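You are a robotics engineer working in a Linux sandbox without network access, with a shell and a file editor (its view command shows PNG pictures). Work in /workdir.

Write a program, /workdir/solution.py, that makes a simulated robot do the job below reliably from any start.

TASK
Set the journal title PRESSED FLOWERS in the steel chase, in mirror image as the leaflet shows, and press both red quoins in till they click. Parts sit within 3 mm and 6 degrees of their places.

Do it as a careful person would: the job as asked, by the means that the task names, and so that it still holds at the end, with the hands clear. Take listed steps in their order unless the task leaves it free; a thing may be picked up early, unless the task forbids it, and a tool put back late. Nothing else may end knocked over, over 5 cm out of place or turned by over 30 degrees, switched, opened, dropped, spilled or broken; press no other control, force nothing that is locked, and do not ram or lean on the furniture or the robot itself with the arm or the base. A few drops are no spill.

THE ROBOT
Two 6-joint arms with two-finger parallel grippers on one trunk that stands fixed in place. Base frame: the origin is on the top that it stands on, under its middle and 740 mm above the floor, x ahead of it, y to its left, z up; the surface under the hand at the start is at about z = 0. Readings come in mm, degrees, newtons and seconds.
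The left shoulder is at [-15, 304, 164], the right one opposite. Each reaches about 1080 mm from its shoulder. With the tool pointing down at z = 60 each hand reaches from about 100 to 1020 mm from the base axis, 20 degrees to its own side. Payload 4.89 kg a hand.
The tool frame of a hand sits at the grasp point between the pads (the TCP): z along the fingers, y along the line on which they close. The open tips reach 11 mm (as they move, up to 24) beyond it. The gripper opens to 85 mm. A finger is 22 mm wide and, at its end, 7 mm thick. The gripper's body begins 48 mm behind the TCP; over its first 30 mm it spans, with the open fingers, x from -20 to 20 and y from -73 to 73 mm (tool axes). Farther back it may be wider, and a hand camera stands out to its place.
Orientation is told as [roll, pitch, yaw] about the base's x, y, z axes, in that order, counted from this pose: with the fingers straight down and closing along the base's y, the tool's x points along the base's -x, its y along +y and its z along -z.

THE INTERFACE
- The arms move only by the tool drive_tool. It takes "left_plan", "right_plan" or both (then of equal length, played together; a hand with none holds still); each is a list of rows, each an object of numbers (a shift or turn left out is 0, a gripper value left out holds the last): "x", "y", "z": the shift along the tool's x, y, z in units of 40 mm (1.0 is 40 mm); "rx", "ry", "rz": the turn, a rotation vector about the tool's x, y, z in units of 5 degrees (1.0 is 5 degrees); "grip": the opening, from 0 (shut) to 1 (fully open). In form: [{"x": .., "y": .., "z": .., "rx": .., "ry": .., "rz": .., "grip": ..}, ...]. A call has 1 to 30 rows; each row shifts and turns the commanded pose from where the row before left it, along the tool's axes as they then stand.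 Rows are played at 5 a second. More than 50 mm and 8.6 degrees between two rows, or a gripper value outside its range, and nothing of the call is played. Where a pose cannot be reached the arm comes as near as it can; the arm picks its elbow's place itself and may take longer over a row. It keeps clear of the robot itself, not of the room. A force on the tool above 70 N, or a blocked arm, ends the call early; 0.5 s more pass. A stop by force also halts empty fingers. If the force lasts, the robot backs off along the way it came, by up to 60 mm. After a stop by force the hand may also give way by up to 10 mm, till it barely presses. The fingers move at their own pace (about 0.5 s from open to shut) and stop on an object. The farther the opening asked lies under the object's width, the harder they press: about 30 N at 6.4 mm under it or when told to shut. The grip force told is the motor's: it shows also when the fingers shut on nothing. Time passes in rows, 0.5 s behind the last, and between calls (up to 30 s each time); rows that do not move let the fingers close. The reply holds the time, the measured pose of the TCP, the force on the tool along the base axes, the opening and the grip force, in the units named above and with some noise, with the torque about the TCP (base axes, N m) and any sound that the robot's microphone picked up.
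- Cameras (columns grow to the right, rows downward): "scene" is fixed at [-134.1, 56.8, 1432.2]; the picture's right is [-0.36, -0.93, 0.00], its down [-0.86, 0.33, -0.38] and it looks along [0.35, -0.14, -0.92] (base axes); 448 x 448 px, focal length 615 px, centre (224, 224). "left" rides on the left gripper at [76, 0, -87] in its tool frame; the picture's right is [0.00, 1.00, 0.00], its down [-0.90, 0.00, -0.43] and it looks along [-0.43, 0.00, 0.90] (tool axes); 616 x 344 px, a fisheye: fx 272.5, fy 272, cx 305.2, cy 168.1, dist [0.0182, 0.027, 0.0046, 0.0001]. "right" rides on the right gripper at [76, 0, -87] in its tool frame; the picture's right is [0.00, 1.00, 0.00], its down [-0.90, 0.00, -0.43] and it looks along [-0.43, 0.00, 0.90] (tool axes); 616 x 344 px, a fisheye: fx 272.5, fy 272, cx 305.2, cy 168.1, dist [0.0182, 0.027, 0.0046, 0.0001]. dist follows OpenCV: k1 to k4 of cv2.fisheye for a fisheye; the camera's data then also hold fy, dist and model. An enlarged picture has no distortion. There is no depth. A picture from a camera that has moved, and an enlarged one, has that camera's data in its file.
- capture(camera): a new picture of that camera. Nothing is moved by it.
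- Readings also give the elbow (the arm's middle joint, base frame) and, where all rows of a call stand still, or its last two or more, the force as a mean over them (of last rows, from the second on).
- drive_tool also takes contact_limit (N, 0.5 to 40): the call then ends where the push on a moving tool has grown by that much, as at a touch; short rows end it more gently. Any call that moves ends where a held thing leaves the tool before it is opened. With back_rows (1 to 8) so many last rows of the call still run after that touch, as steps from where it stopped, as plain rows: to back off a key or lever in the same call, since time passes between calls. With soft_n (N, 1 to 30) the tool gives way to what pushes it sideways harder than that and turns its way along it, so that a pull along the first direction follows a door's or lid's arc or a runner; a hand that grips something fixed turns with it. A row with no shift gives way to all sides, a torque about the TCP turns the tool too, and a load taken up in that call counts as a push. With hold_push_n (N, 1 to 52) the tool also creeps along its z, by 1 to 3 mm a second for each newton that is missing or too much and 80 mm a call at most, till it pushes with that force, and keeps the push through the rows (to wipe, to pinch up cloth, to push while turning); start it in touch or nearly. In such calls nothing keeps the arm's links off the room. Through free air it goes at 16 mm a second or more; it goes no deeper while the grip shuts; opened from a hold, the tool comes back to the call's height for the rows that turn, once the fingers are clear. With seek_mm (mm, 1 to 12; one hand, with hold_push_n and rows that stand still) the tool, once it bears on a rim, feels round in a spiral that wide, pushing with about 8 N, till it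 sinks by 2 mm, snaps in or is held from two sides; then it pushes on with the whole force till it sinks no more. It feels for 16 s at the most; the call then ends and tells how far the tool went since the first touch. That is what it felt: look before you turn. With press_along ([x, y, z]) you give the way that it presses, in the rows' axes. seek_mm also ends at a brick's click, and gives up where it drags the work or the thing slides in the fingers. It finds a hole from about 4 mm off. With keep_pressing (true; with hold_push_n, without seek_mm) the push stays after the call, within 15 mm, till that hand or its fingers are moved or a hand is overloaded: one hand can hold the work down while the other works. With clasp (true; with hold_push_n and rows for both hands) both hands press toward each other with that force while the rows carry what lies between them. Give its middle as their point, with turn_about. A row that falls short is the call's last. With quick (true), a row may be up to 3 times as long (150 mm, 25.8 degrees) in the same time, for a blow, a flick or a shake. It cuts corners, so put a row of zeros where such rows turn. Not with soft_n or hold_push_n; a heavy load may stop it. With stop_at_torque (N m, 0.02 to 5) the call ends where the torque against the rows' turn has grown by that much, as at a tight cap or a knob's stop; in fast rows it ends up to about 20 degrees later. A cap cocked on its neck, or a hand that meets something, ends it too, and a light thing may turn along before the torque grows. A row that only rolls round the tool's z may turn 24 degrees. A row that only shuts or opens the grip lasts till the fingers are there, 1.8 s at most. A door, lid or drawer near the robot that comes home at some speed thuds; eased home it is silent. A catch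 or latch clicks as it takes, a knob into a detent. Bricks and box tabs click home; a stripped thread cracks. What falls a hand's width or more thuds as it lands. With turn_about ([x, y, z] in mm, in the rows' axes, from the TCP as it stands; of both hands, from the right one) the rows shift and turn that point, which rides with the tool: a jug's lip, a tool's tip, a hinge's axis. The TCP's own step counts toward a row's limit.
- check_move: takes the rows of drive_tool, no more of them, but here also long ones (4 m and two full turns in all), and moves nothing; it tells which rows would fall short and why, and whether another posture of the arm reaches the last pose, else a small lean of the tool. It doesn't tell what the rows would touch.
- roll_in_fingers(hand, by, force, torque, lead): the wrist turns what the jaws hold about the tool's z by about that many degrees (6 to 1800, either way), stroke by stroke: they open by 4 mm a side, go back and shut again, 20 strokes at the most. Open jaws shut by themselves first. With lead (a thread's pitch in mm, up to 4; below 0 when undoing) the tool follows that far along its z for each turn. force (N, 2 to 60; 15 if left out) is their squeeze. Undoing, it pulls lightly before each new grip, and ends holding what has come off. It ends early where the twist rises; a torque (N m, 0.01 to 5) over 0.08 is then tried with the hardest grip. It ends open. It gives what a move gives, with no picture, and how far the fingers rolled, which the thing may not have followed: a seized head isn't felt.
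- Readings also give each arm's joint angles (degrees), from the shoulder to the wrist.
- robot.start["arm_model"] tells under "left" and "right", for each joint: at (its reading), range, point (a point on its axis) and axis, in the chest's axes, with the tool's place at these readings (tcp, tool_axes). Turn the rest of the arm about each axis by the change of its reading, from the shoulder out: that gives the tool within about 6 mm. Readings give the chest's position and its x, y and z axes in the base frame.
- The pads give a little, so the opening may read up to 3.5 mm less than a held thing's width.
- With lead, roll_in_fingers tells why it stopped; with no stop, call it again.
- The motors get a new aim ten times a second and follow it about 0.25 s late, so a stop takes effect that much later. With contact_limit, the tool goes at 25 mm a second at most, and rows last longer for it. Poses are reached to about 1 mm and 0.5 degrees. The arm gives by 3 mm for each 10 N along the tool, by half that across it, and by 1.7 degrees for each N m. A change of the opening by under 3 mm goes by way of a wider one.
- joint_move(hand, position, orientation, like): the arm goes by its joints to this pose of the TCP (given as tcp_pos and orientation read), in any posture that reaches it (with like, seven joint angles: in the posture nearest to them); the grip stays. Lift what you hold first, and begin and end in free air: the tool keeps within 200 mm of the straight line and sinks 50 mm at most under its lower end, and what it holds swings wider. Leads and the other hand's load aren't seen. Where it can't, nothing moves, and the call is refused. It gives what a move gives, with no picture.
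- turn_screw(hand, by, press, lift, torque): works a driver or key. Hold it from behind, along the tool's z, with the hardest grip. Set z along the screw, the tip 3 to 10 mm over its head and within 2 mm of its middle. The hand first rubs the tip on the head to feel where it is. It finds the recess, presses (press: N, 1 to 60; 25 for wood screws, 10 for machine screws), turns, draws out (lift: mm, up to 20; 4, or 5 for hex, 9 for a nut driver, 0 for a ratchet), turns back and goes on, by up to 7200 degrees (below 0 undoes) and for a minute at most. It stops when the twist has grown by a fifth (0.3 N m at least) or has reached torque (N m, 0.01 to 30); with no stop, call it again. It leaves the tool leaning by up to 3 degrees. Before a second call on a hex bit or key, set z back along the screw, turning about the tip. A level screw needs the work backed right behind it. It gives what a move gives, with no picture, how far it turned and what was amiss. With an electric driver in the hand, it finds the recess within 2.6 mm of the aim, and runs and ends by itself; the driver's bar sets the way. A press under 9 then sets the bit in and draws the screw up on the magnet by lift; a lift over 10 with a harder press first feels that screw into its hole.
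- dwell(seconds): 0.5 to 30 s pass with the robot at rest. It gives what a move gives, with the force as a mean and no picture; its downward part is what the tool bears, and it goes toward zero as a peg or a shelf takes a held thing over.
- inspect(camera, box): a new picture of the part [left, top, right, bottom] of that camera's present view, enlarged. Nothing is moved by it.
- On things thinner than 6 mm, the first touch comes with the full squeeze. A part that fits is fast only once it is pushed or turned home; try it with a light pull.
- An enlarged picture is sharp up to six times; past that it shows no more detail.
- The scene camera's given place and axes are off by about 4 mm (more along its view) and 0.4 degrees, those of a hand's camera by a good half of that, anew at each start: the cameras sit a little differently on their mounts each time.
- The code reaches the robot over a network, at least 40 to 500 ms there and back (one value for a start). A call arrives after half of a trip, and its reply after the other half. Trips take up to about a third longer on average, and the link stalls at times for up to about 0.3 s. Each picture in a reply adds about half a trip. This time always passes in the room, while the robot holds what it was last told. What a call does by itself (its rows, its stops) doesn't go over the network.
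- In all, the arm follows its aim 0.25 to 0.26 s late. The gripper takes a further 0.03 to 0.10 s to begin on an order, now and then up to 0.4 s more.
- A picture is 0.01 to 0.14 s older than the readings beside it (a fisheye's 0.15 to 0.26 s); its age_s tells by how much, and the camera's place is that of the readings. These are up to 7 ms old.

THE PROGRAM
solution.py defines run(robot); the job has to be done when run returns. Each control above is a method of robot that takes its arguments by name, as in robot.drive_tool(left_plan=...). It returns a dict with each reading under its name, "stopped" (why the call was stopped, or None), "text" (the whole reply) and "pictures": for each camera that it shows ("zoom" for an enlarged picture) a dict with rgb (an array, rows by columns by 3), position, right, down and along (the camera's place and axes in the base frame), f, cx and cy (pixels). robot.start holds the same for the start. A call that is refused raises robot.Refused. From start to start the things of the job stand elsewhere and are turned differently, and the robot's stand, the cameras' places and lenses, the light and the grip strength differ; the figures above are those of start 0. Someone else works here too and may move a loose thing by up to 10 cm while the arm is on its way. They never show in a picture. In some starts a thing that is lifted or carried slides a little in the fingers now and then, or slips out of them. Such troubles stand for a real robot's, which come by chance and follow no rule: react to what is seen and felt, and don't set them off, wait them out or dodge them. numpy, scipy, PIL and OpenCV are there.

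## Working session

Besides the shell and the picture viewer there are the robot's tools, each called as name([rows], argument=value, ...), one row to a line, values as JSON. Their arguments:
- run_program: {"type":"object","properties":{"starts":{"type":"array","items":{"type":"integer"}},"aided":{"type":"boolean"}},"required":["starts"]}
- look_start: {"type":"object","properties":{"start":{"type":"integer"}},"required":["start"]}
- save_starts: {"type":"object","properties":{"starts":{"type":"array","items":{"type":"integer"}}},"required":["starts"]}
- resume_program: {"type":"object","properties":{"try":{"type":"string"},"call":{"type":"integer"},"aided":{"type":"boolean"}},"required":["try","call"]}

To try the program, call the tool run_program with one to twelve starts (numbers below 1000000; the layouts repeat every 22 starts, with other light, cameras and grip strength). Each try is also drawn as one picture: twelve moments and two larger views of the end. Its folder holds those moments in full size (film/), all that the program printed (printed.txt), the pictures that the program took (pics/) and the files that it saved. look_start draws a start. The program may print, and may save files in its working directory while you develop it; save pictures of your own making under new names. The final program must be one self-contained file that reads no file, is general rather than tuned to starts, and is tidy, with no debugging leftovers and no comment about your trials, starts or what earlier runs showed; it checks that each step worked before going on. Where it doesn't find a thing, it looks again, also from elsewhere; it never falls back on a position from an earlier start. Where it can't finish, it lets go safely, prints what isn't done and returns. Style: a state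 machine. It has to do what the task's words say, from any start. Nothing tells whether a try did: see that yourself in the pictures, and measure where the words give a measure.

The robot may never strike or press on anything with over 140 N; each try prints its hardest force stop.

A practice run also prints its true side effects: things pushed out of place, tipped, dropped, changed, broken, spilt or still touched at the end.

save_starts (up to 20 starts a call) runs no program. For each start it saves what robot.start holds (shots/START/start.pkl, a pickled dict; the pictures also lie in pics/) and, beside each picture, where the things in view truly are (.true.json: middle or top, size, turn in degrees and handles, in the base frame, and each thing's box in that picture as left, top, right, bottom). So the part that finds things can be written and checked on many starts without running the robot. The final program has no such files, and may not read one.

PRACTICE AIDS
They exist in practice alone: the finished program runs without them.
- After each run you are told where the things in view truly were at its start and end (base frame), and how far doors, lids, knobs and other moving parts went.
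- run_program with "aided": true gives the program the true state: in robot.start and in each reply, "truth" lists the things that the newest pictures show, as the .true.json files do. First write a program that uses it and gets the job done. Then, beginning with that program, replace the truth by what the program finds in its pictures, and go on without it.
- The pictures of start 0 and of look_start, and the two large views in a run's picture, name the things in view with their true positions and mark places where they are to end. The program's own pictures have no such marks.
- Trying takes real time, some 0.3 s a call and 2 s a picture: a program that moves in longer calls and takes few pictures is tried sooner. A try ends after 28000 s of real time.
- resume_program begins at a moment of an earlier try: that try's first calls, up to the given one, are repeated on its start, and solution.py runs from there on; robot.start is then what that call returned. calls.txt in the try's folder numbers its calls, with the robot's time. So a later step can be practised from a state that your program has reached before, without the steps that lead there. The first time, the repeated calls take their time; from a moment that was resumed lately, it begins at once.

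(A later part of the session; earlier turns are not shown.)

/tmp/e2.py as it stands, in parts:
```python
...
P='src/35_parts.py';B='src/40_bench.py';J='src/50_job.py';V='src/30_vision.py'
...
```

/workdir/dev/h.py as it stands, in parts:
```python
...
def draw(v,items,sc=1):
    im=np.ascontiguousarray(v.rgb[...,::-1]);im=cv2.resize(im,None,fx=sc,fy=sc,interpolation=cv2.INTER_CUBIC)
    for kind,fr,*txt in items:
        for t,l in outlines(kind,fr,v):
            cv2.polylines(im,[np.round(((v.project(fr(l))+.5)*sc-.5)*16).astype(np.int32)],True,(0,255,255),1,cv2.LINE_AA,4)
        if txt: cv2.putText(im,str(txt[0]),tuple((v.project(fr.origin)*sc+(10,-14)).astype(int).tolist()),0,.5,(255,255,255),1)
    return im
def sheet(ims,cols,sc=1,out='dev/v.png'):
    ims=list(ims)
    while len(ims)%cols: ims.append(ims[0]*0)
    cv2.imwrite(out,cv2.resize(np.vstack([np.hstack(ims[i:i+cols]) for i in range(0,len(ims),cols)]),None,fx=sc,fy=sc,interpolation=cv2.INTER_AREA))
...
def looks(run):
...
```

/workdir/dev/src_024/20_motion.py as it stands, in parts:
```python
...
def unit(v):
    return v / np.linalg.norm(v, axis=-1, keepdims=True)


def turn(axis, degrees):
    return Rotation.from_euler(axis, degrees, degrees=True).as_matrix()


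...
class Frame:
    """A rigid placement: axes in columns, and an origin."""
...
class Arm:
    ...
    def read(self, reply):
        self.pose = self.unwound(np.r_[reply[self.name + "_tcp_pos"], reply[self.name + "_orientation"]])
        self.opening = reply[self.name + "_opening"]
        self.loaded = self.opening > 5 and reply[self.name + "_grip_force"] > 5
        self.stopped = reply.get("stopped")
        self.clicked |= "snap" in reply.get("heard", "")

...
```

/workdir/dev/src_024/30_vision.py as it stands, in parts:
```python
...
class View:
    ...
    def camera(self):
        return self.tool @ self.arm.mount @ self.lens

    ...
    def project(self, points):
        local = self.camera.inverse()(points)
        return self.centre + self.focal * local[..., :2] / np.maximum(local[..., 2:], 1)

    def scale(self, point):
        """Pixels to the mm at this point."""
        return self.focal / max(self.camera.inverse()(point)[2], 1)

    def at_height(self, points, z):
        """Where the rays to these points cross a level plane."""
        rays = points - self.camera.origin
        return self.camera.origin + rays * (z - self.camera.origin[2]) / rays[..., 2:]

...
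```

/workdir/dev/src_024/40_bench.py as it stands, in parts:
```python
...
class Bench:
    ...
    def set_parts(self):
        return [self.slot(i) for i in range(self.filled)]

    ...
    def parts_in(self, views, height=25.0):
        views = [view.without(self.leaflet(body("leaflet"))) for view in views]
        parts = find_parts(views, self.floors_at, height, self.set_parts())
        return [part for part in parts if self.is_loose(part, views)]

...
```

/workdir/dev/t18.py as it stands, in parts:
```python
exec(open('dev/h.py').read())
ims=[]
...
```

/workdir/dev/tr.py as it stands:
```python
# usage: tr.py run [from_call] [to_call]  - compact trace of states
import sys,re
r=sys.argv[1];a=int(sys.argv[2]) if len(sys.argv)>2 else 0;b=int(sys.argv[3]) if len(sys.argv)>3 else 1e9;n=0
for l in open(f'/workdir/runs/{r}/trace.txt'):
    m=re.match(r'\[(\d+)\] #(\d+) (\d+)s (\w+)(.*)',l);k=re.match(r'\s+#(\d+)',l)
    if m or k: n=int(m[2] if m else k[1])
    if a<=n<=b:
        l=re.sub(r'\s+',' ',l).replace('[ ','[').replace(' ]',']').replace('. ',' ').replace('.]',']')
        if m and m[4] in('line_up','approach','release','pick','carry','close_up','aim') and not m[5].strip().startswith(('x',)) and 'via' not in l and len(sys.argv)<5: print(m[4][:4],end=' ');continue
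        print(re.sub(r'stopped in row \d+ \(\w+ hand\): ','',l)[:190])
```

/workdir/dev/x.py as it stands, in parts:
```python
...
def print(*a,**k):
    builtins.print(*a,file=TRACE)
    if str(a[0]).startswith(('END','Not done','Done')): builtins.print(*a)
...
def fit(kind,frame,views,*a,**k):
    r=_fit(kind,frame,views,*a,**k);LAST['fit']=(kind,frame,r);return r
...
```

```bash
cd /workdir; python3 dev/tr.py 025_start56 226 420 | head -90; echo ......; python3 dev/tr.py 025_start56 589 900 | head -80
```

```text
[7] #226 318s choose wide spacer [203.93 -304.58 16] s0.90 right [-0 12 61] op36.0 via [150 -180 10] 
appr [7] #236 333s line_up wide spacer [203.58 -304.42 16] s0.85 right [0 12 61] op36.0 via [150 -180 10] 
pick  held s0.84 d[0.98 -0.79 -0.63] rot[-0 1.32 -0.55] 
carr  #247 touch pos [151.5, -174.7, 33.3] F [-0.3, -0.1, 0.3] op 23.9 
[7] #244 357s put_down | bloc@[-110.7 -74 12]up[0 1 0]s0.30 quoi@[88.5 -429.9 6.8]up[-1 0 0]s0.77 
[7] #256 357s choose wide spacer [150.12 -179.26 10] s0.81 right [0 0 60] op36.0 
appr line pick  held s0.72 d[2.15 -0.27 -3.58] rot[0.01 -4.23 0.07] 
carr aim [7] #275 376s divert 
 held s0.84 d[-1.5 -0.27 3.23] rot[-0 5.66 -0.2] 
carr [7] #278 390s put_down | bloc@[-110.6 -73.9 12]up[0 1 0]s0.30 quoi@[88.7 -429.7 6.8]up[-1 0 0]s0.77 
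[7] #282 390s divert 
 held s0.77 d[-0.36 -0.2 -0.3] rot[-0 0.06 -0] 
carr  #288 touch pos [147.8, -144.7, 37.1] F [-0.1, 0.1, 1.0] op 23.7 
[7] #285 404s put_down | bloc@[-110.6 -73.9 12]up[0 1 0]s0.30 quoi@[88.7 -429.7 6.8]up[-1 0 0]s0.77 
[7] #298 404s choose wide spacer [151.18 -139.32 10] s0.83 right [0 0 60] op36.0 
appr line pick  held s0.69 d[2.42 -0.16 -3.17] rot[-0.04 -4.31 -0.19] 
carr aim [7] #317 424s divert 
 held s0.87 d[-2.35 0.09 2.55] rot[-0.01 6.15 -0.28] 
carr  #323 touch pos [125.9, -143.8, 36.7] F [-0.4, -0.1, 0.2] op 23.9 
[7] #320 439s put_down | bloc@[-110.1 -73.9 12]up[0 1 0]s0.30 quoi@[89 -429.7 6.8]up[-1 0 0]s0.77 
[7] #332 439s choose wide spacer [129.65 -138.57 10] s0.86 right [0 0 60] op36.0 
appr line pick  held s0.70 d[0.65 -0.48 -0.91] rot[-0 -0.4 -0.04] 
carr aim  #355 touch pos [212.1, 86.5, 40.1] F [0.5, 0.2, 0.8] op 24.0 
[7] #350 466s lower off [-1.08 0.34 0.88] F[0.48 0.24 0.8] 
clos rele [7] #359 471s verify wide spacer s0.78 chase d[-0.08 0.06 0] d[-1.04 0.23 0] 
[8] #361 471s choose F [127.78 222.72 11.5] s0.85 right [0 12 170] op36.0 via [130 180 11.5] 
appr [8] #366 482s line_up F [127.41 222.37 11.5] s0.90 right [0 12 170] op36.0 via [130 180 11.5] 
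pick  held s0.96 d[0.83 0.88 -0.83] rot[-0 -0.78 -0.1] 
carr  #378 touch pos [124.4, 179.7, 34.9] F [0.1, -0.6, 0.4] op 24.0 
[8] #375 503s put_down | bloc@[-110.6 -73.7 12]up[0 1 0]s0.30 quoi@[88.1 -429.8 6.8]up[-1 0 0]s0.77 
[8] #382 503s choose F [130.57 179.42 11.5] s0.92 right [0 0 180] op36.0 
appr line pick  held s0.97 d[0.34 -0.06 -1.03] rot[-0 -0.33 -0.22] 
carr aim  #401 touch pos [326.8, 27.2, 46.2] F [0.3, -0.2, 0.7] op 24.1 
 #402 None pos [330.6, 28.8, 39.2] F [2.4, 5.5, 5.9] op 24.1 ['the right tool went since the first touch: [3.1, 1.6, -0.2]'] ['the right tool went since the first touch'] 
[8] #397 547s lower off [2.59 2.41 0.6] F[1.93 5.68 5.9] 
clos rele [8] #406 552s verify F s0.93 chase d[3.29 1.31 0] d[-3.22 -0.35 0] 
line pick  held s0.97 d[0.67 -0.54 -0.6] rot[-0 -0.51 -0.46] 
carr aim [8] #417 569s lower off [1.42 -0.28 0.96] F[0.42 -0.27 0.4] 
......
[15] #589 792s choose narrow spacer [332.79 -426.53 10] s0.89 right [0 0 -83] op36.0 
appr line pick  held s0.91 d[0.51 -0.53 -0.17] rot[-0 1.08 0.15] 
carr aim  #615 touch pos [205.3, 40.7, 48.1] F [0.1, -0.7, -0.1] op 23.8 
 #616 None pos [205.7, 38.2, 38.8] F [3.8, 4.1, 7.3] op 23.8 ['the right tool went since the first touch: [0.1, -2.7, -1.3]'] ['the right tool went since the first touch'] 
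[15] #610 845s lower off [0.59 -3.13 -1.4] F[3.41 4.43 7.3] 
 #618 touch pos [205.0, 38.0, 39.0] F [-0.7, 2.1, 4.4] op 23.8 
clos rele [15] #620 850s verify narrow spacer s0.84 chase d[-0.8 -1.92 0] d[-2.59 -0.51 0] 
line pick  held s0.89 d[0.12 -0.5 -0.17] rot[0 0.59 -0.08] 
carr aim  #635 touch pos [203.8, 39.0, 41.2] F [0.2, -0.3, 0.8] op 24.0 
[15] #631 868s lower off [-0.44 0.23 0.35] F[0.22 -0.28 0.8] 
clos rele [15] #639 873s verify narrow spacer s0.85 chase d[-0 -0.12 0] d[0.18 0.13 0] 
[16] #641 873s choose quoin [312.13 -63.27 10.9] s0.86 right [0 0 78] op36.0 
appr line pick  held s0.86 d[-0.67 -0.82 0.33] rot[-0 0.33 -0.2] 
carr aim  #662 touch pos [197.4, 89.6, 40.6] F [-1.5, 0.7, 0.3] op 24.0 ['heard: snap'] ['heard'] 
[16] #659 899s lower off [-0.72 0.35 -0.29] F[-1.55 0.58 0.3] 
[16] #662 899s press off [-0.72 0.35 -0.29] F[-1.55 0.58 0.3] 
rele [16] #664 902s verify quoin s1.00 chase d[0.15 -0.02 0] d[0 0 0] 
[17] #666 902s choose 
[17] #666 913s examine quoi*:1 | bloc@[-112.6 -75.1 12]up[0 1 0]s0.30 quoi@[85.3 -430.9 6.8]up[1 0 0]s0.53 
[17] #676 913s choose quoin [321.92 -378.83 6.8] s0.53 right [0 0 61] op36.0 via [350 -320 6.8] 
appr [17] #684 921s line_up quoin [322.21 -378.84 6.8] s0.54 right [0 0 62] op36.0 via [350 -320 6.8] 
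pick carr  #693 touch pos [351.1, -319.4, 38.4] F [0.7, 0.6, 0.1] op 24.2 
[17] #691 943s put_down | bloc@[-112.6 -75.1 12]up[0 1 0]s0.30 
[17] #702 943s choose quoin [349.11 -324.38 10.9] s0.56 right [0 0 61] op36.0 
appr line pick  held s0.74 d[-1.56 -0.86 0.3] rot[-0 1.91 -0.4] 
carr aim  #727 touch pos [191.4, 38.4, 52.3] F [-1.4, -0.8, 1.1] op 24.2 
[17] #722 972s lower off [-0.07 0.05 37.98] F[-0.01 0.1 0.6] 
 held s0.74 d[0.35 -0.11 -0.55] rot[0.01 -0.36 0.11] 
carr aim  #735 touch pos [192.1, 39.6, 52.5] F [-0.5, 0.7, 1.9] op 24.2 
[17] #732 979s lower off [-0.97 0.63 37.87] F[0.02 -0.3 -0.6] 
 held s0.74 d[-0.48 0.13 0.5] rot[-0 0.08 0.08] 
carr aim  #745 touch pos [192.1, 40.6, 52.2] F [-0.2, 0.6, 1.5] op 24.2 
[17] #740 988s lower off [-0.24 -1.06 38.6] F[0.51 -0.06 0.6] 
 held s0.75 d[0.16 -0.06 -0.13] rot[-0 -0.02 0.02] 
carr aim  #754 touch pos [191.6, 39.9, 51.9] F [-0.6, 0.2, 1.1] op 24.2 
[17] #750 996s lower off [-1.28 -0.49 39.22] F[0.12 -0.29 -0.4] 
 held s0.75 d[-0.07 0.06 -0.18] rot[0 -0.14 -0.08] 
carr aim  #762 touch pos [192.7, 40.2, 52.8] F [-0.5, 0.5, 1.6] op 24.2 
[17] #759 1002s lower off [-0.23 -0.28 36.48] F[1.05 0.69 0.3] 
 held s0.74 d[-0.01 -0.2 -0.16] rot[0.01 0.03 0.01] 
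carr aim  #772 touch pos [192.0, 39.0, 52.0] F [-0.9, 0.9, 1.4] op 24.2 
[17] #767 1011s lower off [-0.4 0.42 38.54] F[0.03 -0.4 0.1] 
 held s0.74 d[-0.03 0.13 0.41] rot[0 -0.02 0.05] 
carr aim  #780 touch pos [191.6, 39.9, 51.8] F [-0.4, 0.1, 0.5] op 24.2 
 #781 it sank and bears again, or is held from two sides pos [188.6, 40.4, 42.8] F [-0.4, -0.4, 1.0] op 24.2 ['the right tool went since the first touch: [-3.0, 0.3, -8.5]'] ['the right tool
[17] #777 1025s lower off [-3.28 0.45 2.93] F[-0.37 -0.43 1] 
 #782 touch pos [188.6, 40.4, 42.7] F [0.0, 0.6, 1.7] op 24.2 
 #783 touch pos [188.8, 40.5, 42.7] F [-1.0, -0.7, 1.7] op 24.2 
 #784 touch pos [188.9, 40.8, 42.6] F [-0.3, 0.4, 1.5] op 24.2 
[17] #781 1041s press off [-1.45 -1.11 35.43] F[-1.16 -0.59 1] 
 held s0.74 d[0.06 -0.11 -0.81] rot[0.01 -1 0.2] 
carr aim  #793 touch pos [194.7, 38.6, 60.7] F [-0.6, -0.2, 1.6] op 24.2 
[17] #791 1047s lower off [0.07 -0.07 37.39] F[-0.09 -0.11 0] 
 held s0.72 d[-0.07 0.09 1.77] rot[0 -6.1 0.1] 
carr aim  #802 touch pos [209.8, -204.7, 35.8] F [0.0, 0.2, 0.4] op 24.2 
Not done (too many attempts to lower the part into the chase) Still to be set: quoin 
END filled 17 real 1674s 
```

View /workdir/runs/025_start56/film.png

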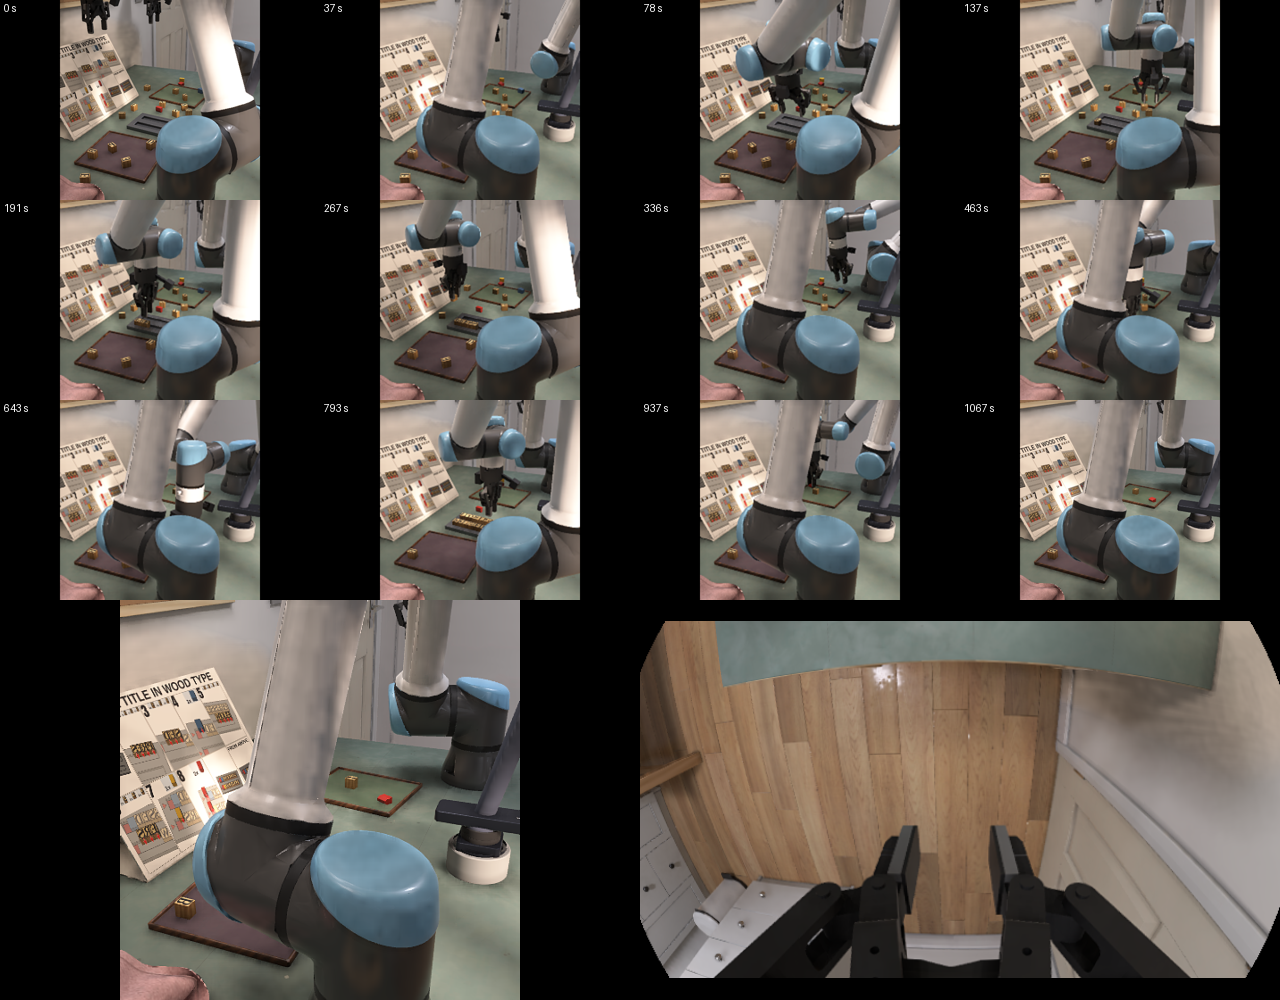

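```bash
cd /workdir; cat > dev/raw.py <<'E'
# usage: raw.py run n1 n2 ... | run from-to   (raw looks, with set parts drawn if 'slots')
exec(open('dev/h.py').read())
r=sys.argv[1];L=looks('runs/'+r);args=[a for a in sys.argv[2:] if a[0].isdigit()];sel=[]
for a in args:
    if '-' in a: lo,hi=map(int,a.split('-'));sel+=[v for v in L if lo<=v.n<=hi]
    else: sel.append(min(L,key=lambda v:abs(v.n-int(a))))
ims=[]
for v in sel[:16]:
    im=cv2.resize(draw(v,[(p.kind,p.frame) for p in v.job.bench.set_parts()] if 'slots' in sys.argv else []),(616,616));cv2.putText(im,f'{v.n} {v.state}',(5,25),0,.9,(0,0,255),2);ims.append(im)
sheet(ims,min(4,len(ims)),0.5 if len(ims)>3 else 0.7)
print([(v.n,v.state) for v in sel])
E
python3 dev/raw.py 025_start56 666-732
```

```text
[(666, 'verify'), (670, 'examine'), (674, 'examine'), (679, 'approach'), (682, 'approach'), (697, 'put_down'), (700, 'put_down'), (705, 'approach'), (708, 'approach'), (721, 'carry'), (722, 'aim'), (731, 'carry'), (732, 'aim')]
```

View /workdir/dev/v.png

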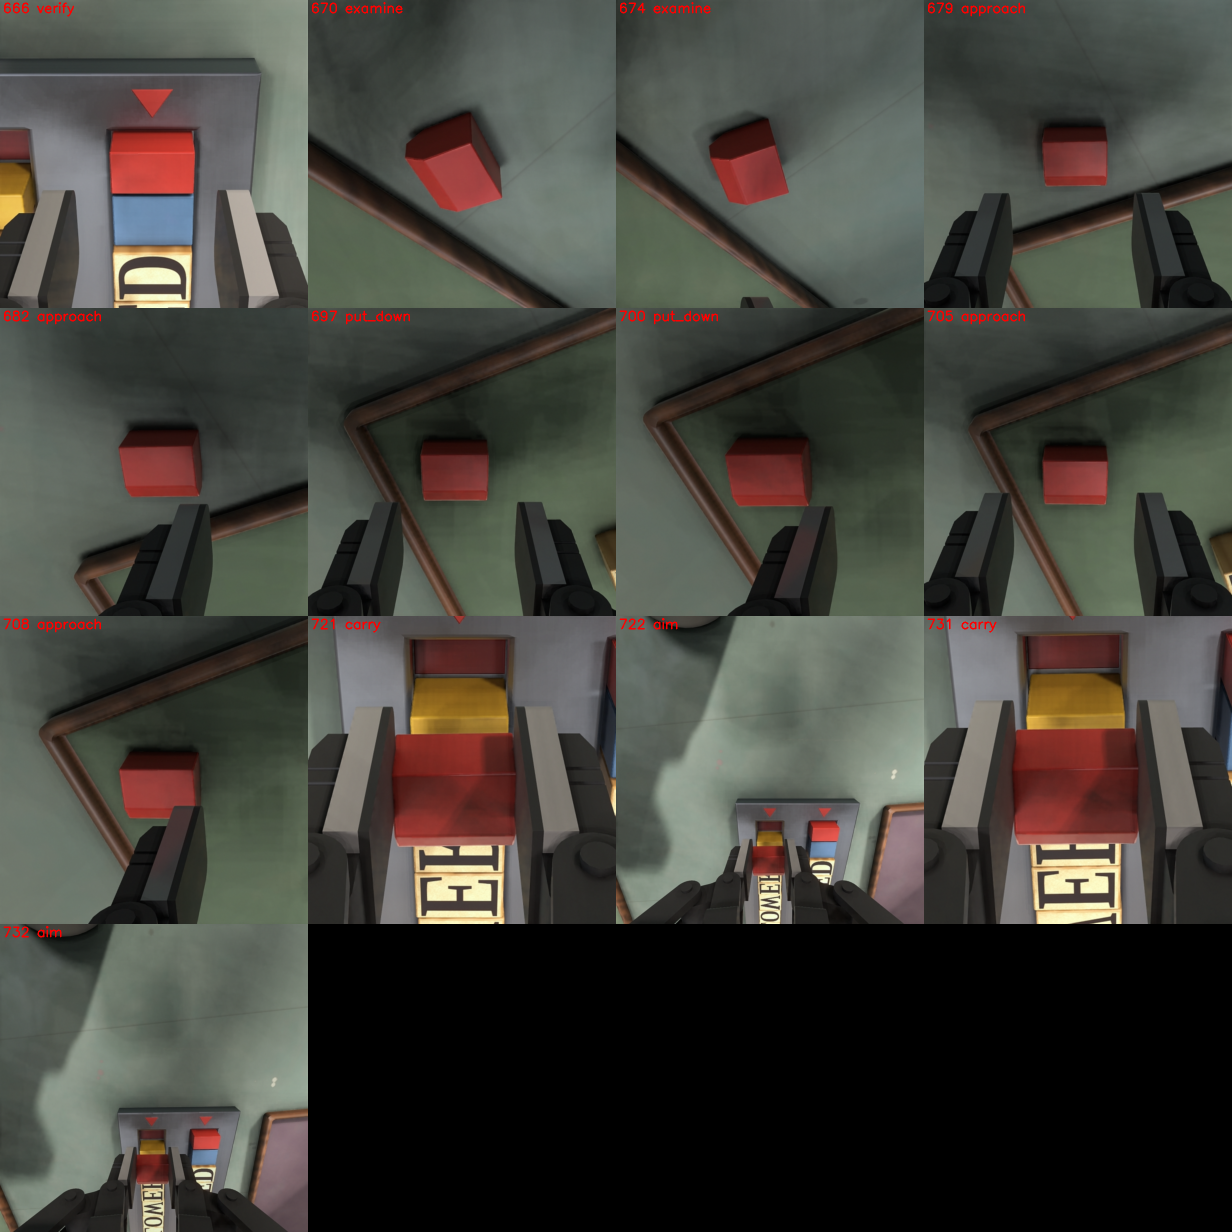

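```bash
cd /workdir; python3 dev/tr.py 025_start62 526 680 | cut -c1-170 | head -40; echo; echo 64;  python3 dev/tr.py 025_start64 450 700 | cut -c1-170| grep -v '#.*touch' | head -50; echo 52; python3 dev/tr.py 025_start52 463 700 | cut -c1-170 | grep -v 'held' | head -60; python3 dev/raw.py 025_start62 527-620
```

```text
[17] #526 735s choose quoin [213.84 -361.23 16.9] s0.60 right [0 -12 -151] op25.6 via [230 -260 10.9] 
appr [17] #535 752s search | wide@[211 -176 17.5]up[-0.4 0.4 0.8]s0.46 
[17] #538 752s choose quoin [212.19 -361.35 16.9] s0.45 right [0 12 32] op25.6 via [230 -260 10.9] 
appr [17] #546 766s search | wide@[211 -176 17.5]up[-0.4 0.4 0.8]s0.46 
[17] #549 766s choose quoin [211.85 -361.25 16.9] s0.42 right [0 12 33] op25.6 via [230 -260 10.9] 
appr [17] #557 782s search | wide@[211 -176 17.5]up[-0.4 0.4 0.8]s0.46 
[17] #561 782s choose quoin [211.97 -361.15 16.9] s0.41 right [-0 12 33] op25.6 via [230 -260 10.9] 
appr [17] #570 798s search | wide@[214 -169.7 19.2]up[0.4 0.3 -0.9]s0.52 
[17] #573 798s choose 
[17] #573 840s examine | cpu6 
[17] #606 840s choose 
[17] #606 844s search | 
[17] #609 844s choose quoin [209.3 -359.34 16.9] s0.77 right [0 -12 -153] op25.6 via [230 -260 10.9] 
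appr [17] #619 856s line_up quoin [215.67 -361.64 13.54] s0.48 right [-3 16 28] op25.6 via [230 -260 10.9] 
appr [17] #628 875s search | wide@[213.8 -178 15]up[0.4 0.9 0.3]s0.54 
[17] #631 875s choose quoin [212.02 -361.32 16.9] s0.45 right [0 12 32] op25.6 via [230 -260 10.9] 
appr [17] #639 892s search | wide@[213.8 -178 15]up[0.4 0.9 0.3]s0.54 
[17] #643 892s choose 
[17] #643 939s examine | cpu7 
[17] #680 939s choose 
[17] #680 943s search | 

64
[16] #450 652s choose quoin [139 -260.93 16.9] s0.78 left [0 -12 -41] op25.6 via [230 -220 10.9] 
appr [16] #460 670s line_up quoin [139.39 -263.77 10.9] s0.81 right [0 -12 -130] op36.0 via [230 -220 10.9] 
appr [16] #471 687s line_up quoin [140.24 -264.04 10.9] s0.64 right [0 -12 -130] op36.0 via [230 -220 10.9] 
pick  held s0.84 d[-1.02 0.03 1.69] rot[0 1.01 0.36] 
[16] #480 712s put_down | quoi@[-317 -4.9 6.8]up[-1 0 0]s0.82 
[16] #491 712s choose quoin [231.1 -219.2 16.9] s0.60 right [0 0 -120] op36.0 
appr line pick  held s0.81 d[0.32 0.4 0.78] rot[-0.01 2.83 0.28] 
[16] #508 737s lower off [0.01 -0.4 0.4] F[0.02 0.51 1.2] 
[16] #512 740s press off [-0.44 -0.07 -0.6] F[-1.44 1.39 2.6] 
rele [16] #515 742s verify quoin s1.00 chase d[-0.52 0.32 0] d[0 0 0] 
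[17] #517 742s choose 
[17] #517 756s examine quoi*:1 | quoi@[-318.8 -7.1 12.8]up[-1 0 0]s0.63 
[17] #528 756s choose quoin [267.35 -317.2 12.8] s0.63 right [0 45 76] op36.0 via [230 -220 10.9] 
appr [17] #536 764s line_up quoin [267.21 -319.08 14.12] s0.79 right [0 12 76] op42.11501999828464 via [230 -220 12.5] 
appr [17] #538 769s line_up quoin [267.21 -319.08 14.12] s0.79 right [0 12 76] op42.11501999828464 via [230 -220 12.5] 
[17] #545 793s put_down | quoi@[-224.2 45.2 13.5]up[-1 -0 -0.2]s0.74 
[17] #557 793s choose 
[17] #557 802s examine quoi*:1 | quoi@[-225.4 45.1 12.8]up[-1 0 0]s0.57 
[17] #565 802s choose quoin [230.61 -216.68 12.8] s0.57 right [0 45 90] op36.0 via [170 -140 10.9] 
appr [17] #573 814s line_up quoin [230.72 -217.63 17.53] s0.79 right [0 0 90] op42.845496111311675 via [250 -200 13.15] 
appr [17] #575 818s line_up quoin [230.72 -217.63 17.53] s0.79 right [0 0 90] op42.845496111311675 via [250 -200 13.15] 
[17] #581 840s put_down | quoi@[-203.6 30.6 12.8]up[1 0 0]s0.62 
[17] #593 840s choose 
[17] #593 848s examine quoi*:1 | quoi@[-206.1 30.3 12.8]up[-1 0 0]s0.66 
[17] #601 848s choose quoin [248.36 -199.98 12.8] s0.66 left [0 45 90] op36.0 via [230 -220 10.9] 
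appr [17] #613 872s line_up quoin [248.15 -200.55 18.99] s0.78 right [-0 -0 91] op42.52887434295714 via [230 -220 13] 
appr [17] #619 890s line_up quoin [248.15 -200.55 18.99] s0.78 right [-0 -0 91] op42.52887434295714 via [230 -220 13] 
[17] #626 911s put_down | quoi@[-225.6 46.2 12.8]up[1 0 0]s0.64 
[17] #637 911s choose 
[17] #637 918s examine quoi*:1 | quoi@[-228.3 45.9 12.8]up[-1 0 0]s0.65 
[17] #645 918s choose quoin [229.36 -219.4 12.8] s0.65 right [-0 -45 -90] op36.0 via [250 -200 10.9] 
appr [17] #654 935s line_up quoin [229.75 -219.21 12.8] s0.86 right [0 -45 -90] op36.0 via [250 -200 10.9] 
[17] #661 963s put_down | 
[17] #672 963s choose quoin [249.49 -200.37 16.9] s0.76 right [0 0 1] op36.0 
appr line pick  held s0.68 d[-1.57 0.39 0.6] rot[0 0.96 0.25] 
[17] #688 991s lower off [-0.46 0.09 -0.56] F[-3.21 1.72 -1.5] 
[17] #692 991s press off [-0.46 0.09 -0.56] F[-3.21 1.72 -1.5] 
rele [17] #694 993s verify quoin s1.00 chase d[0.08 -0.39 0] d[0 0 0] 
[18] #696 993s choose 
Done 
[18] #696 1009s review 
END filled 18 real 1482s 
52
[14] #463 686s choose 
[14] #463 694s examine bloc*:1 | bloc@[246.5 117.4 8.6]up[1 0.2 0]s0.63 
[14] #472 694s choose block [442.85 -328.95 8.6] s0.63 right [0 0 -56] op41.108658683924034 via [370 -300 10.97] 
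appr [14] #474 702s line_up block [442.85 -328.95 8.6] s0.63 right [0 0 -56] op41.108658683924034 via [370 -300 10.97] 
pick carr  #485 touch pos [370.0, -298.9, 35.1] F [-0.1, -0.5, 0.3] op 23.5 
[14] #482 726s put_down | bloc@[214.7 45.4 12.4]up[1 0 -0]s0.73 
[14] #494 726s choose 
[14] #494 758s examine bloc*:3 | bloc@[213 45.1 14.3]up[0.9 0.4 -0]s0.63 cpu7 
[14] #519 758s choose block [369.22 -298.54 14.34] s0.63 right [0 0 -60] op41.69059114220473 via [190 -100 13.42] 
appr [14] #521 762s line_up block [369.22 -298.54 14.34] s0.63 right [0 0 -60] op41.69059114220473 via [190 -100 13.42] 
pick carr [14] #527 787s put_down | bloc@[7.1 -124.5 8.7]up[-1 0 0]s0.58 
[14] #539 787s choose 
[14] #539 798s examine bloc*:1 | bloc@[7 -124.6 8.5]up[-1 0.2 0]s0.66 
[14] #548 798s choose block [191 -99.9 8.5] s0.66 right [0 0 121] op41.08265946260873 via [170 -120 11] 
appr [14] #550 802s line_up block [191 -99.9 8.5] s0.66 right [0 0 121] op41.08265946260873 via [170 -120 11] 
pick carr  #561 touch pos [170.4, -121.6, 29.1] F [-0.6, 0.6, 0.6] op 23.1 
[14] #558 827s put_down | bloc@[28.8 -147.5 9.3]up[-1 0.1 0]s0.75 
[14] #570 827s choose 
[14] #570 848s examine S*:2 | S@[28.2 -147.6 8]up[1 0 0]s0.97 cpu4 
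[14] #587 848s choose S [168.88 -122.02 8] s0.97 right [0 45 30] op36.0 via [210 -180 11.5] 
appr [14] #590 857s line_up S [168.88 -122.02 8] s0.97 right [0 45 30] op36.0 via [210 -180 11.5] 
pick carr  #600 touch pos [192.4, -170.4, 28.5] F [-0.4, -0.1, 0.1] op 24.0 
[14] #597 883s put_down | 
[14] #604 883s choose S [210.79 -181.34 11.5] s0.91 right [0 0 -30] op36.0 
carr aim  #620 touch pos [288.1, -36.0, 40.3] F [0.7, -0.4, 0.0] op 24.2 
[14] #616 908s lower off [-0.78 0.34 0.93] F[0.43 0.68 0] 
clos rele [14] #624 913s verify S s0.95 chase d[0.14 -0.07 0] d[-0.41 -0.2 0] 
[15] #626 913s choose narrow spacer [138.55 -197.46 10] s0.93 right [0 0 136] op36.0 
appr line  #644 the force on the tool passed its limit at 70 N (the readings are pos [133.7, -193.3, 42.3] F [0.1, -0.6, -0.1] op 21.3 ['stops so far: 1, the hardest at 7
 #645 None pos [133.7, -193.3, 42.1] F [-1.1, 0.2, 0.8] op 36.5 ['stops so far: 1, the hardest at 70 N'] ['stops so far'] 
 #646 None pos [132.6, -192.3, 78.0] F [0.3, -0.6, -0.3] op 36.5 ['stops so far: 1, the hardest at 70 N'] ['stops so far'] 
pick  #647 None pos [132.6, -192.3, 78.0] F [-0.4, 0.2, 0.4] op 40.4 ['stops so far: 1, the hardest at 70 N'] ['stops so far'] 
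[15] #646 933s lose 
 #649 None pos [184.2, -191.9, 196.2] F [-0.5, -0.4, -0.5] op 60.6 ['stops so far: 1, the hardest at 70 N'] ['stops so far'] 
[15] #647 938s search | 
[15] #650 938s choose narrow spacer [113.48 -225.58 10] s0.76 right [0 12 46] op24.5 via [170 -180 10] 
 #652 None pos [118.7, -221.1, 75.6] F [0.3, 0.2, -0.1] op 24.3 ['stops so far: 1, the hardest at 70 N'] ['stops so far'] 
 #655 None pos [88.4, -192.9, 74.0] F [0.2, 0.0, 1.3] op 24.3 ['stops so far: 1, the hardest at 70 N'] ['stops so far'] 
 #658 None pos [117.7, -223.9, 75.5] F [-0.1, -0.1, -0.4] op 24.3 ['stops so far: 1, the hardest at 70 N'] ['stops so far'] 
appr [15] #658 948s line_up narrow spacer [113.73 -224.62 10] s0.85 right [-0 12 46] op24.5 via [170 -180 10] 
 #659 None pos [117.6, -220.4, 76.5] F [0.1, -0.1, 0.1] op 24.3 ['stops so far: 1, the hardest at 70 N'] ['stops so far'] 
 #660 None pos [116.7, -221.0, 34.7] F [-0.5, 0.6, -0.3] op 24.3 ['stops so far: 1, the hardest at 70 N'] ['stops so far'] 
 #661 None pos [117.7, -220.7, 34.8] F [-0.1, -0.1, 0.0] op 24.3 ['stops so far: 1, the hardest at 70 N'] ['stops so far'] 
 #662 None pos [117.6, -220.7, 33.7] F [0.4, -0.2, 0.3] op 24.3 ['stops so far: 1, the hardest at 70 N'] ['stops so far'] 
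 #663 None pos [117.4, -220.7, 32.9] F [0.1, -0.3, 1.1] op 12.5 ['stops so far: 1, the hardest at 70 N'] ['stops so far'] 
 #664 None pos [116.7, -222.2, 75.8] F [0.2, -0.2, -0.9] op 12.5 ['stops so far: 1, the hardest at 70 N'] ['stops so far'] 
pick  #666 None pos [169.9, -176.2, 78.1] F [-1.0, 0.2, 0.6] op 12.5 ['stops so far: 1, the hardest at 70 N'] ['stops so far'] 
 #667 None pos [173.3, -174.8, 75.4] F [0.6, -1.2, -0.2] op 12.5 ['stops so far: 1, the hardest at 70 N'] ['stops so far'] 
carr  #669 None pos [174.0, -172.7, 70.2] F [0.4, 0.4, -0.7] op 12.5 ['stops so far: 1, the hardest at 70 N'] ['stops so far'] 
 #670 None pos [175.3, -171.8, 33.2] F [-1.1, 0.0, 0.3] op 12.5 ['stops so far: 1, the hardest at 70 N'] ['stops so far'] 
 #671 touch pos [174.3, -172.0, 32.7] F [0.2, 0.2, -0.4] op 12.5 ['stops so far: 1, the hardest at 70 N'] ['stops so far'] 
 #672 None pos [174.4, -172.0, 32.7] F [-0.3, 0.6, -0.2] op 12.5 ['stops so far: 1, the hardest at 70 N'] ['stops so far'] 
 #673 None pos [175.1, -171.7, 33.0] F [0.4, 0.6, 0.3] op 22.1 ['stops so far: 1, the hardest at 70 N'] ['stops so far'] 
 #674 None pos [175.2, -174.0, 69.7] F [1.1, 0.0, 0.3] op 22.1 ['stops so far: 1, the hardest at 70 N'] ['stops so far'] 
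 #677 None pos [140.1, -154.1, 69.7] F [-0.5, -0.1, 0.5] op 22.1 ['stops so far: 1, the hardest at 70 N'] ['stops so far'] 
 #680 None pos [177.7, -173.3, 68.2] F [0.1, -0.5, -0.4] op 22.1 ['stops so far: 1, the hardest at 70 N'] ['stops so far'] 
[15] #668 975s put_down | 
[15] #680 975s choose narrow spacer [171.93 -177.89 10] s0.74 right [0 0 149] op36.0 
 #682 None pos [162.3, -173.9, 80.0] F [1.0, -0.3, -0.1] op 36.3 ['stops so far: 1, the hardest at 70 N'] ['stops so far'] 
 #683 None pos [166.3, -173.7, 79.0] F [0.5, -0.3, -0.4] op 36.3 ['stops so far: 1, the hardest at 70 N'] ['stops so far'] 
[(530, 'approach'), (533, 'approach'), (538, 'search'), (541, 'approach'), (544, 'approach'), (549, 'search'), (552, 'approach'), (555, 'approach'), (561, 'search'), (565, 'approach'), (568, 'approach'), (573, 'search'), (576, 'examine'), (579, 'examine'), (584, 'examine'), (587, 'examine'), (593, 'examine'), (596, 'examine'), (601, 'examine'), (604, 'examine'), (609, 'search'), (614, 'approach'), (617, 'approach')]
```

View /workdir/dev/v.png

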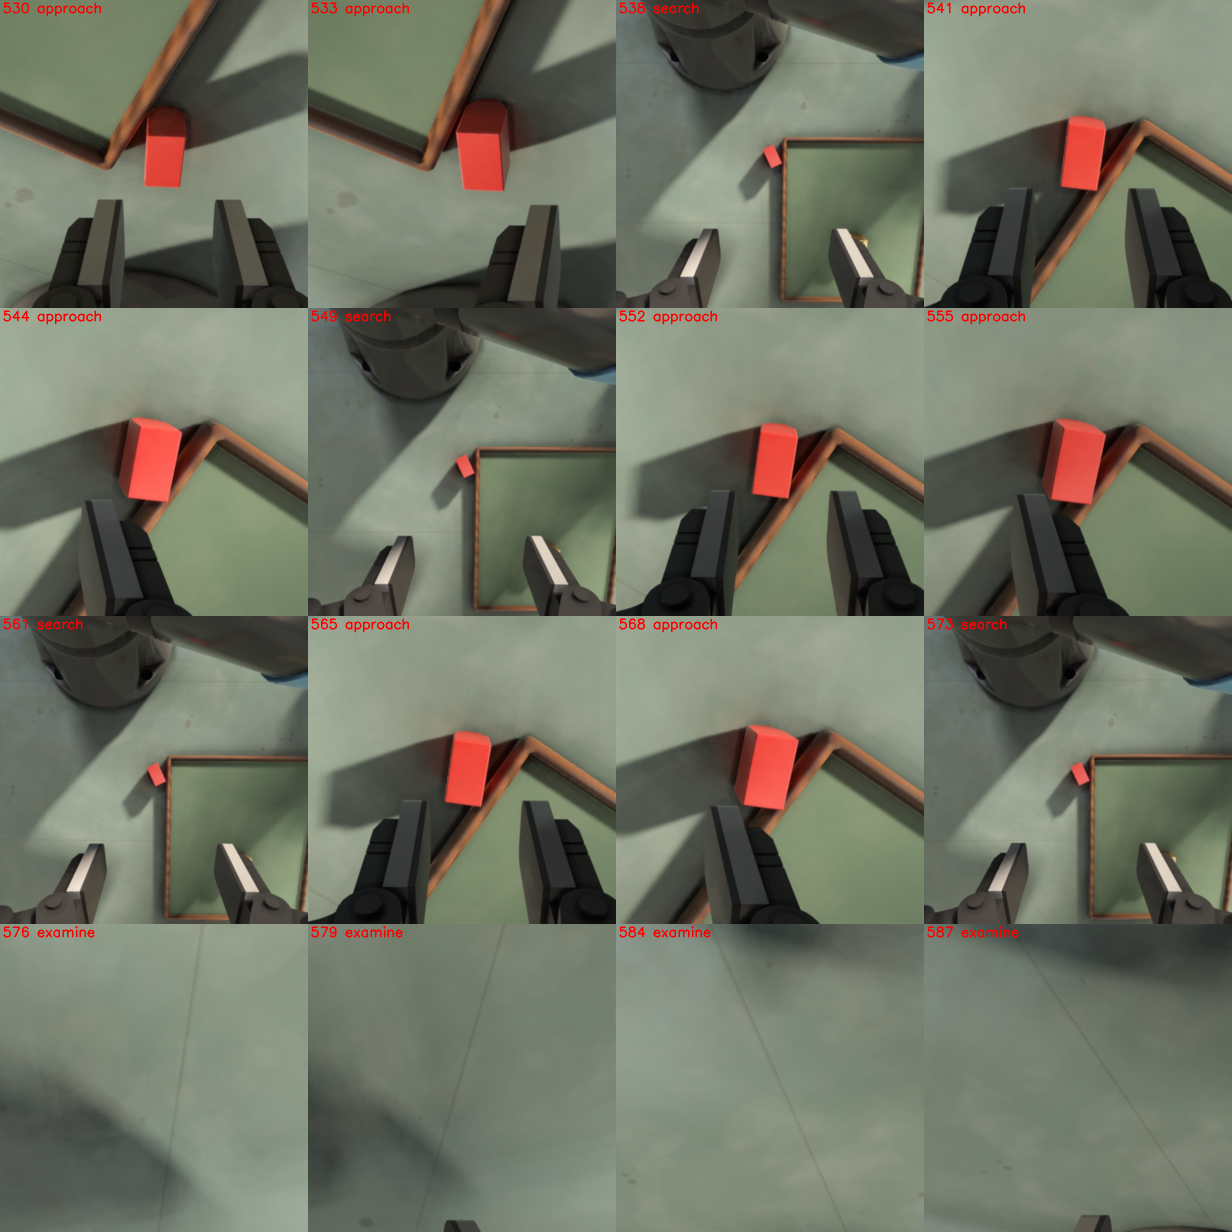

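```bash
cd /workdir; ls runs/025_start56 runs/025_start56/pics | head -30; cat > dev/t19.py <<'E'
exec(open('dev/h.py').read())
ims=[]
for r,ns in (('025_start56',(670,674,700)),('025_start64',(521,524,561,597,641))):
    L=looks('runs/'+r)
    for n in ns:
        v=min(L,key=lambda v:abs(v.n-n));P=[p for p in v.job.bench.parts_in([v]) if p.kind=='quoin']
        c=v.project(P[0].frame.origin).astype(int) if P else np.array([308,308]);h=int(20*v.scale(P[0].frame.origin)) if P else 130
        im=v.rgb[max(c[1]-h,0):c[1]+h,max(c[0]-h,0):c[0]+h,::-1];im=cv2.resize(np.clip(im*1.5,0,255).astype(np.uint8),(400,400),interpolation=cv2.INTER_CUBIC);cv2.putText(im,f'{v.n}',(5,25),0,.8,(0,255,255),2);ims.append(im)
sheet(ims,4,0.8)
E
python3 dev/t19.py
```

```text
runs/025_start56:
calls.txt
film
film.png
looks.pkl
pics
printed.txt
snaps.pkl
solution.py
trace.txt

runs/025_start56/pics:
000_left.json
000_left.png
000_right.json
000_right.png
000_scene.json
000_scene.png
009_zoom.json
009_zoom.png
014_zoom.json
014_zoom.png
018_zoom.json
018_zoom.png
022_zoom.json
022_zoom.png
026_zoom.json
026_zoom.png
035_zoom.json
035_zoom.png
```

View /workdir/dev/v.png

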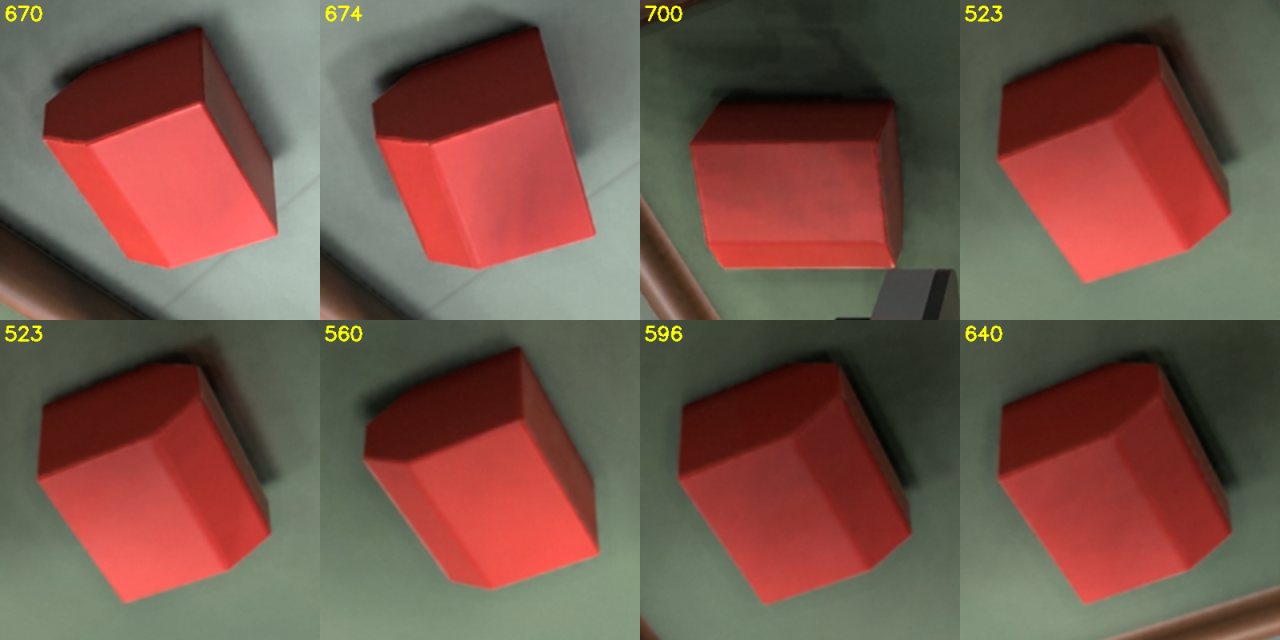

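```bash
cd /workdir; cat > dev/t20.py <<'E'
exec(open('dev/h.py').read())
from scipy.optimize import least_squares
def shape(q):
    W,D,H,T,fx,fy=q
    ring=lambda w,d,z:[(-w/2,-d/2,z),(w/2,-d/2,z),(w/2,d/2,z),(-w/2,d/2,z)]
    return np.array(ring(W,D,H/2)+ring(W,D,-H/2+T)+ring(W-2*fx,D-2*fy,-H/2))
F=[(0,1,2,3),(11,10,9,8)]+[(o+4+i,o+4+(i+1)%4,o+(i+1)%4,o+i) for o in (0,4) for i in range(4)]
def edges(P,v):
    vis=[f for f in F if np.cross(P[f[1]]-P[f[0]],P[f[2]]-P[f[1]])@(v.camera.origin-P[f[0]])>0]
    return sorted({tuple(sorted((f[i],f[(i+1)%4]))) for f in vis for i in range(4)})
def measure(q,fr,v,reach):
    P=fr(shape(q));px=v.project(P);sc=v.scale(fr.origin);out=[]
    im=np.exp(v.logs)
    for a,b in edges(P,v):
        L=np.linalg.norm(px[a]-px[b]);n=unit(px[b]-px[a])[::-1]*(1,-1)
        for t in np.arange(5,L-5,4)/L:
            p=px[a]+t*(px[b]-px[a]);o=np.arange(-reach*sc-3,reach*sc+3,.25)
            c,_=v.read((p+o[:,None]*n)[None]);c=np.exp(c[0])**.5
            g=np.linalg.norm(ndimage.gaussian_filter1d(c,3,axis=0,order=1),axis=1)[12:-12];k=g.argmax()
            if g[k]>0.02 and 0<k<len(g)-1: out.append((a,b,t,p+o[12:-12][k]*n,n))
    return out
sets=[]
for r,lo,hi,z in (('025_start56',670,682,0),('025_start56',697,708,6),('025_start64',519,536,6),('025_start64',549,572,6),('025_start64',588,612,6),('025_start64',632,654,6)):
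    V=[v for v in looks('runs/'+r) if lo<=v.n<=hi];best=None
    p0=[p for p in V[0].job.bench.parts_in(V[:1]) if p.kind=='quoin'][0]
    for yaw in range(0,360,15):
        fr=Frame(turn('z',yaw)@turn('y',90),V[0].at_height(p0.frame.origin,z+6.8))
        f,s=fit('quoin',fr,V)
        if best is None or s>best[1]: best=(f,s)
    print(r,lo,len(V),best[0].origin,best[1]);sets.append((V,best[0],z))
q=np.array([13.6,24,21.8,7,3.8,1.4]);poses=np.zeros((len(sets),3))
def frame(i,q,p): f=sets[i][1];return Frame(turn('z',p[2])@f.axes,np.r_[f.origin[:2]+p[:2],sets[i][2]+q[0]/2])
for reach in (1.5,1,.7,.5):
    M=[[measure(q,frame(i,q,poses[i]),v,reach) for v in s[0]] for i,s in enumerate(sets)]
    def res(x):
        q=x[:6];r=[]
        for i,s in enumerate(sets):
            P=frame(i,q,x[6+3*i:9+3*i])(shape(q))
            for v,m in zip(s[0],M[i]):
                px=v.project(P);sc=v.scale(P.mean(0));a,b,t,p,n=[np.array(c) for c in zip(*m)]
                r.append(((px[a]+t[:,None]*(px[b]-px[a])-p)*n).sum(1)/sc)
        return np.concatenate(r)
    o=least_squares(res,np.r_[q,poses.ravel()],loss='soft_l1',f_scale=.15);q=o.x[:6];poses=o.x[6:].reshape(-1,3);print(reach,q,np.median(np.abs(o.fun)))
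ims=[]
for i,s in enumerate(sets):
    for v in (s[0][0],s[0][-1]):
        fr=frame(i,q,poses[i]);P=fr(shape(q));px=v.project(P);im=cv2.resize(np.clip(v.rgb[...,::-1]*1.5,0,255).astype(np.uint8),None,fx=2,fy=2,interpolation=cv2.INTER_CUBIC)
        for a,b in edges(P,v): cv2.line(im,tuple(np.round((px[a]*2+.5)*16).astype(int).tolist()),tuple(np.round((px[b]*2+.5)*16).astype(int).tolist()),(0,255,255),1,cv2.LINE_AA,4)
        c=(v.project(fr.origin)*2).astype(int);h=int(40*v.scale(fr.origin));ims.append(cv2.resize(im[c[1]-h:c[1]+h,c[0]-h:c[0]+h],(300,300),interpolation=cv2.INTER_AREA))
sheet(ims,4,1)
E
python3 dev/t20.py
```

```text
025_start56 670 4 [ 322.15 -378.94    6.8 ] 0.47153115024728975
025_start56 697 4 [ 351.35 -320.78   12.8 ] 0.5720038690329833
025_start64 519 4 [ 267.47 -317.14   12.8 ] 0.5188805855623062
025_start64 549 6 [ 230.67 -216.7    12.8 ] 0.5308163250918131
025_start64 588 6 [ 248.43 -199.98   12.8 ] 0.5268636125563622
025_start64 632 6 [ 229.5  -219.22   12.8 ] 0.5653956740434428
1.5 [13.65 23.82 21.03  6.49  3.81  0.13] 0.159080012720203
1 [13.66 23.81 20.87  6.38  3.61  0.11] 0.14272274050050537
0.7 [13.66 23.8  20.85  6.39  3.61  0.11] 0.13483327048305996
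0.5 [13.66 23.8  20.86  6.41  3.65  0.09] 0.12794047948815995
```

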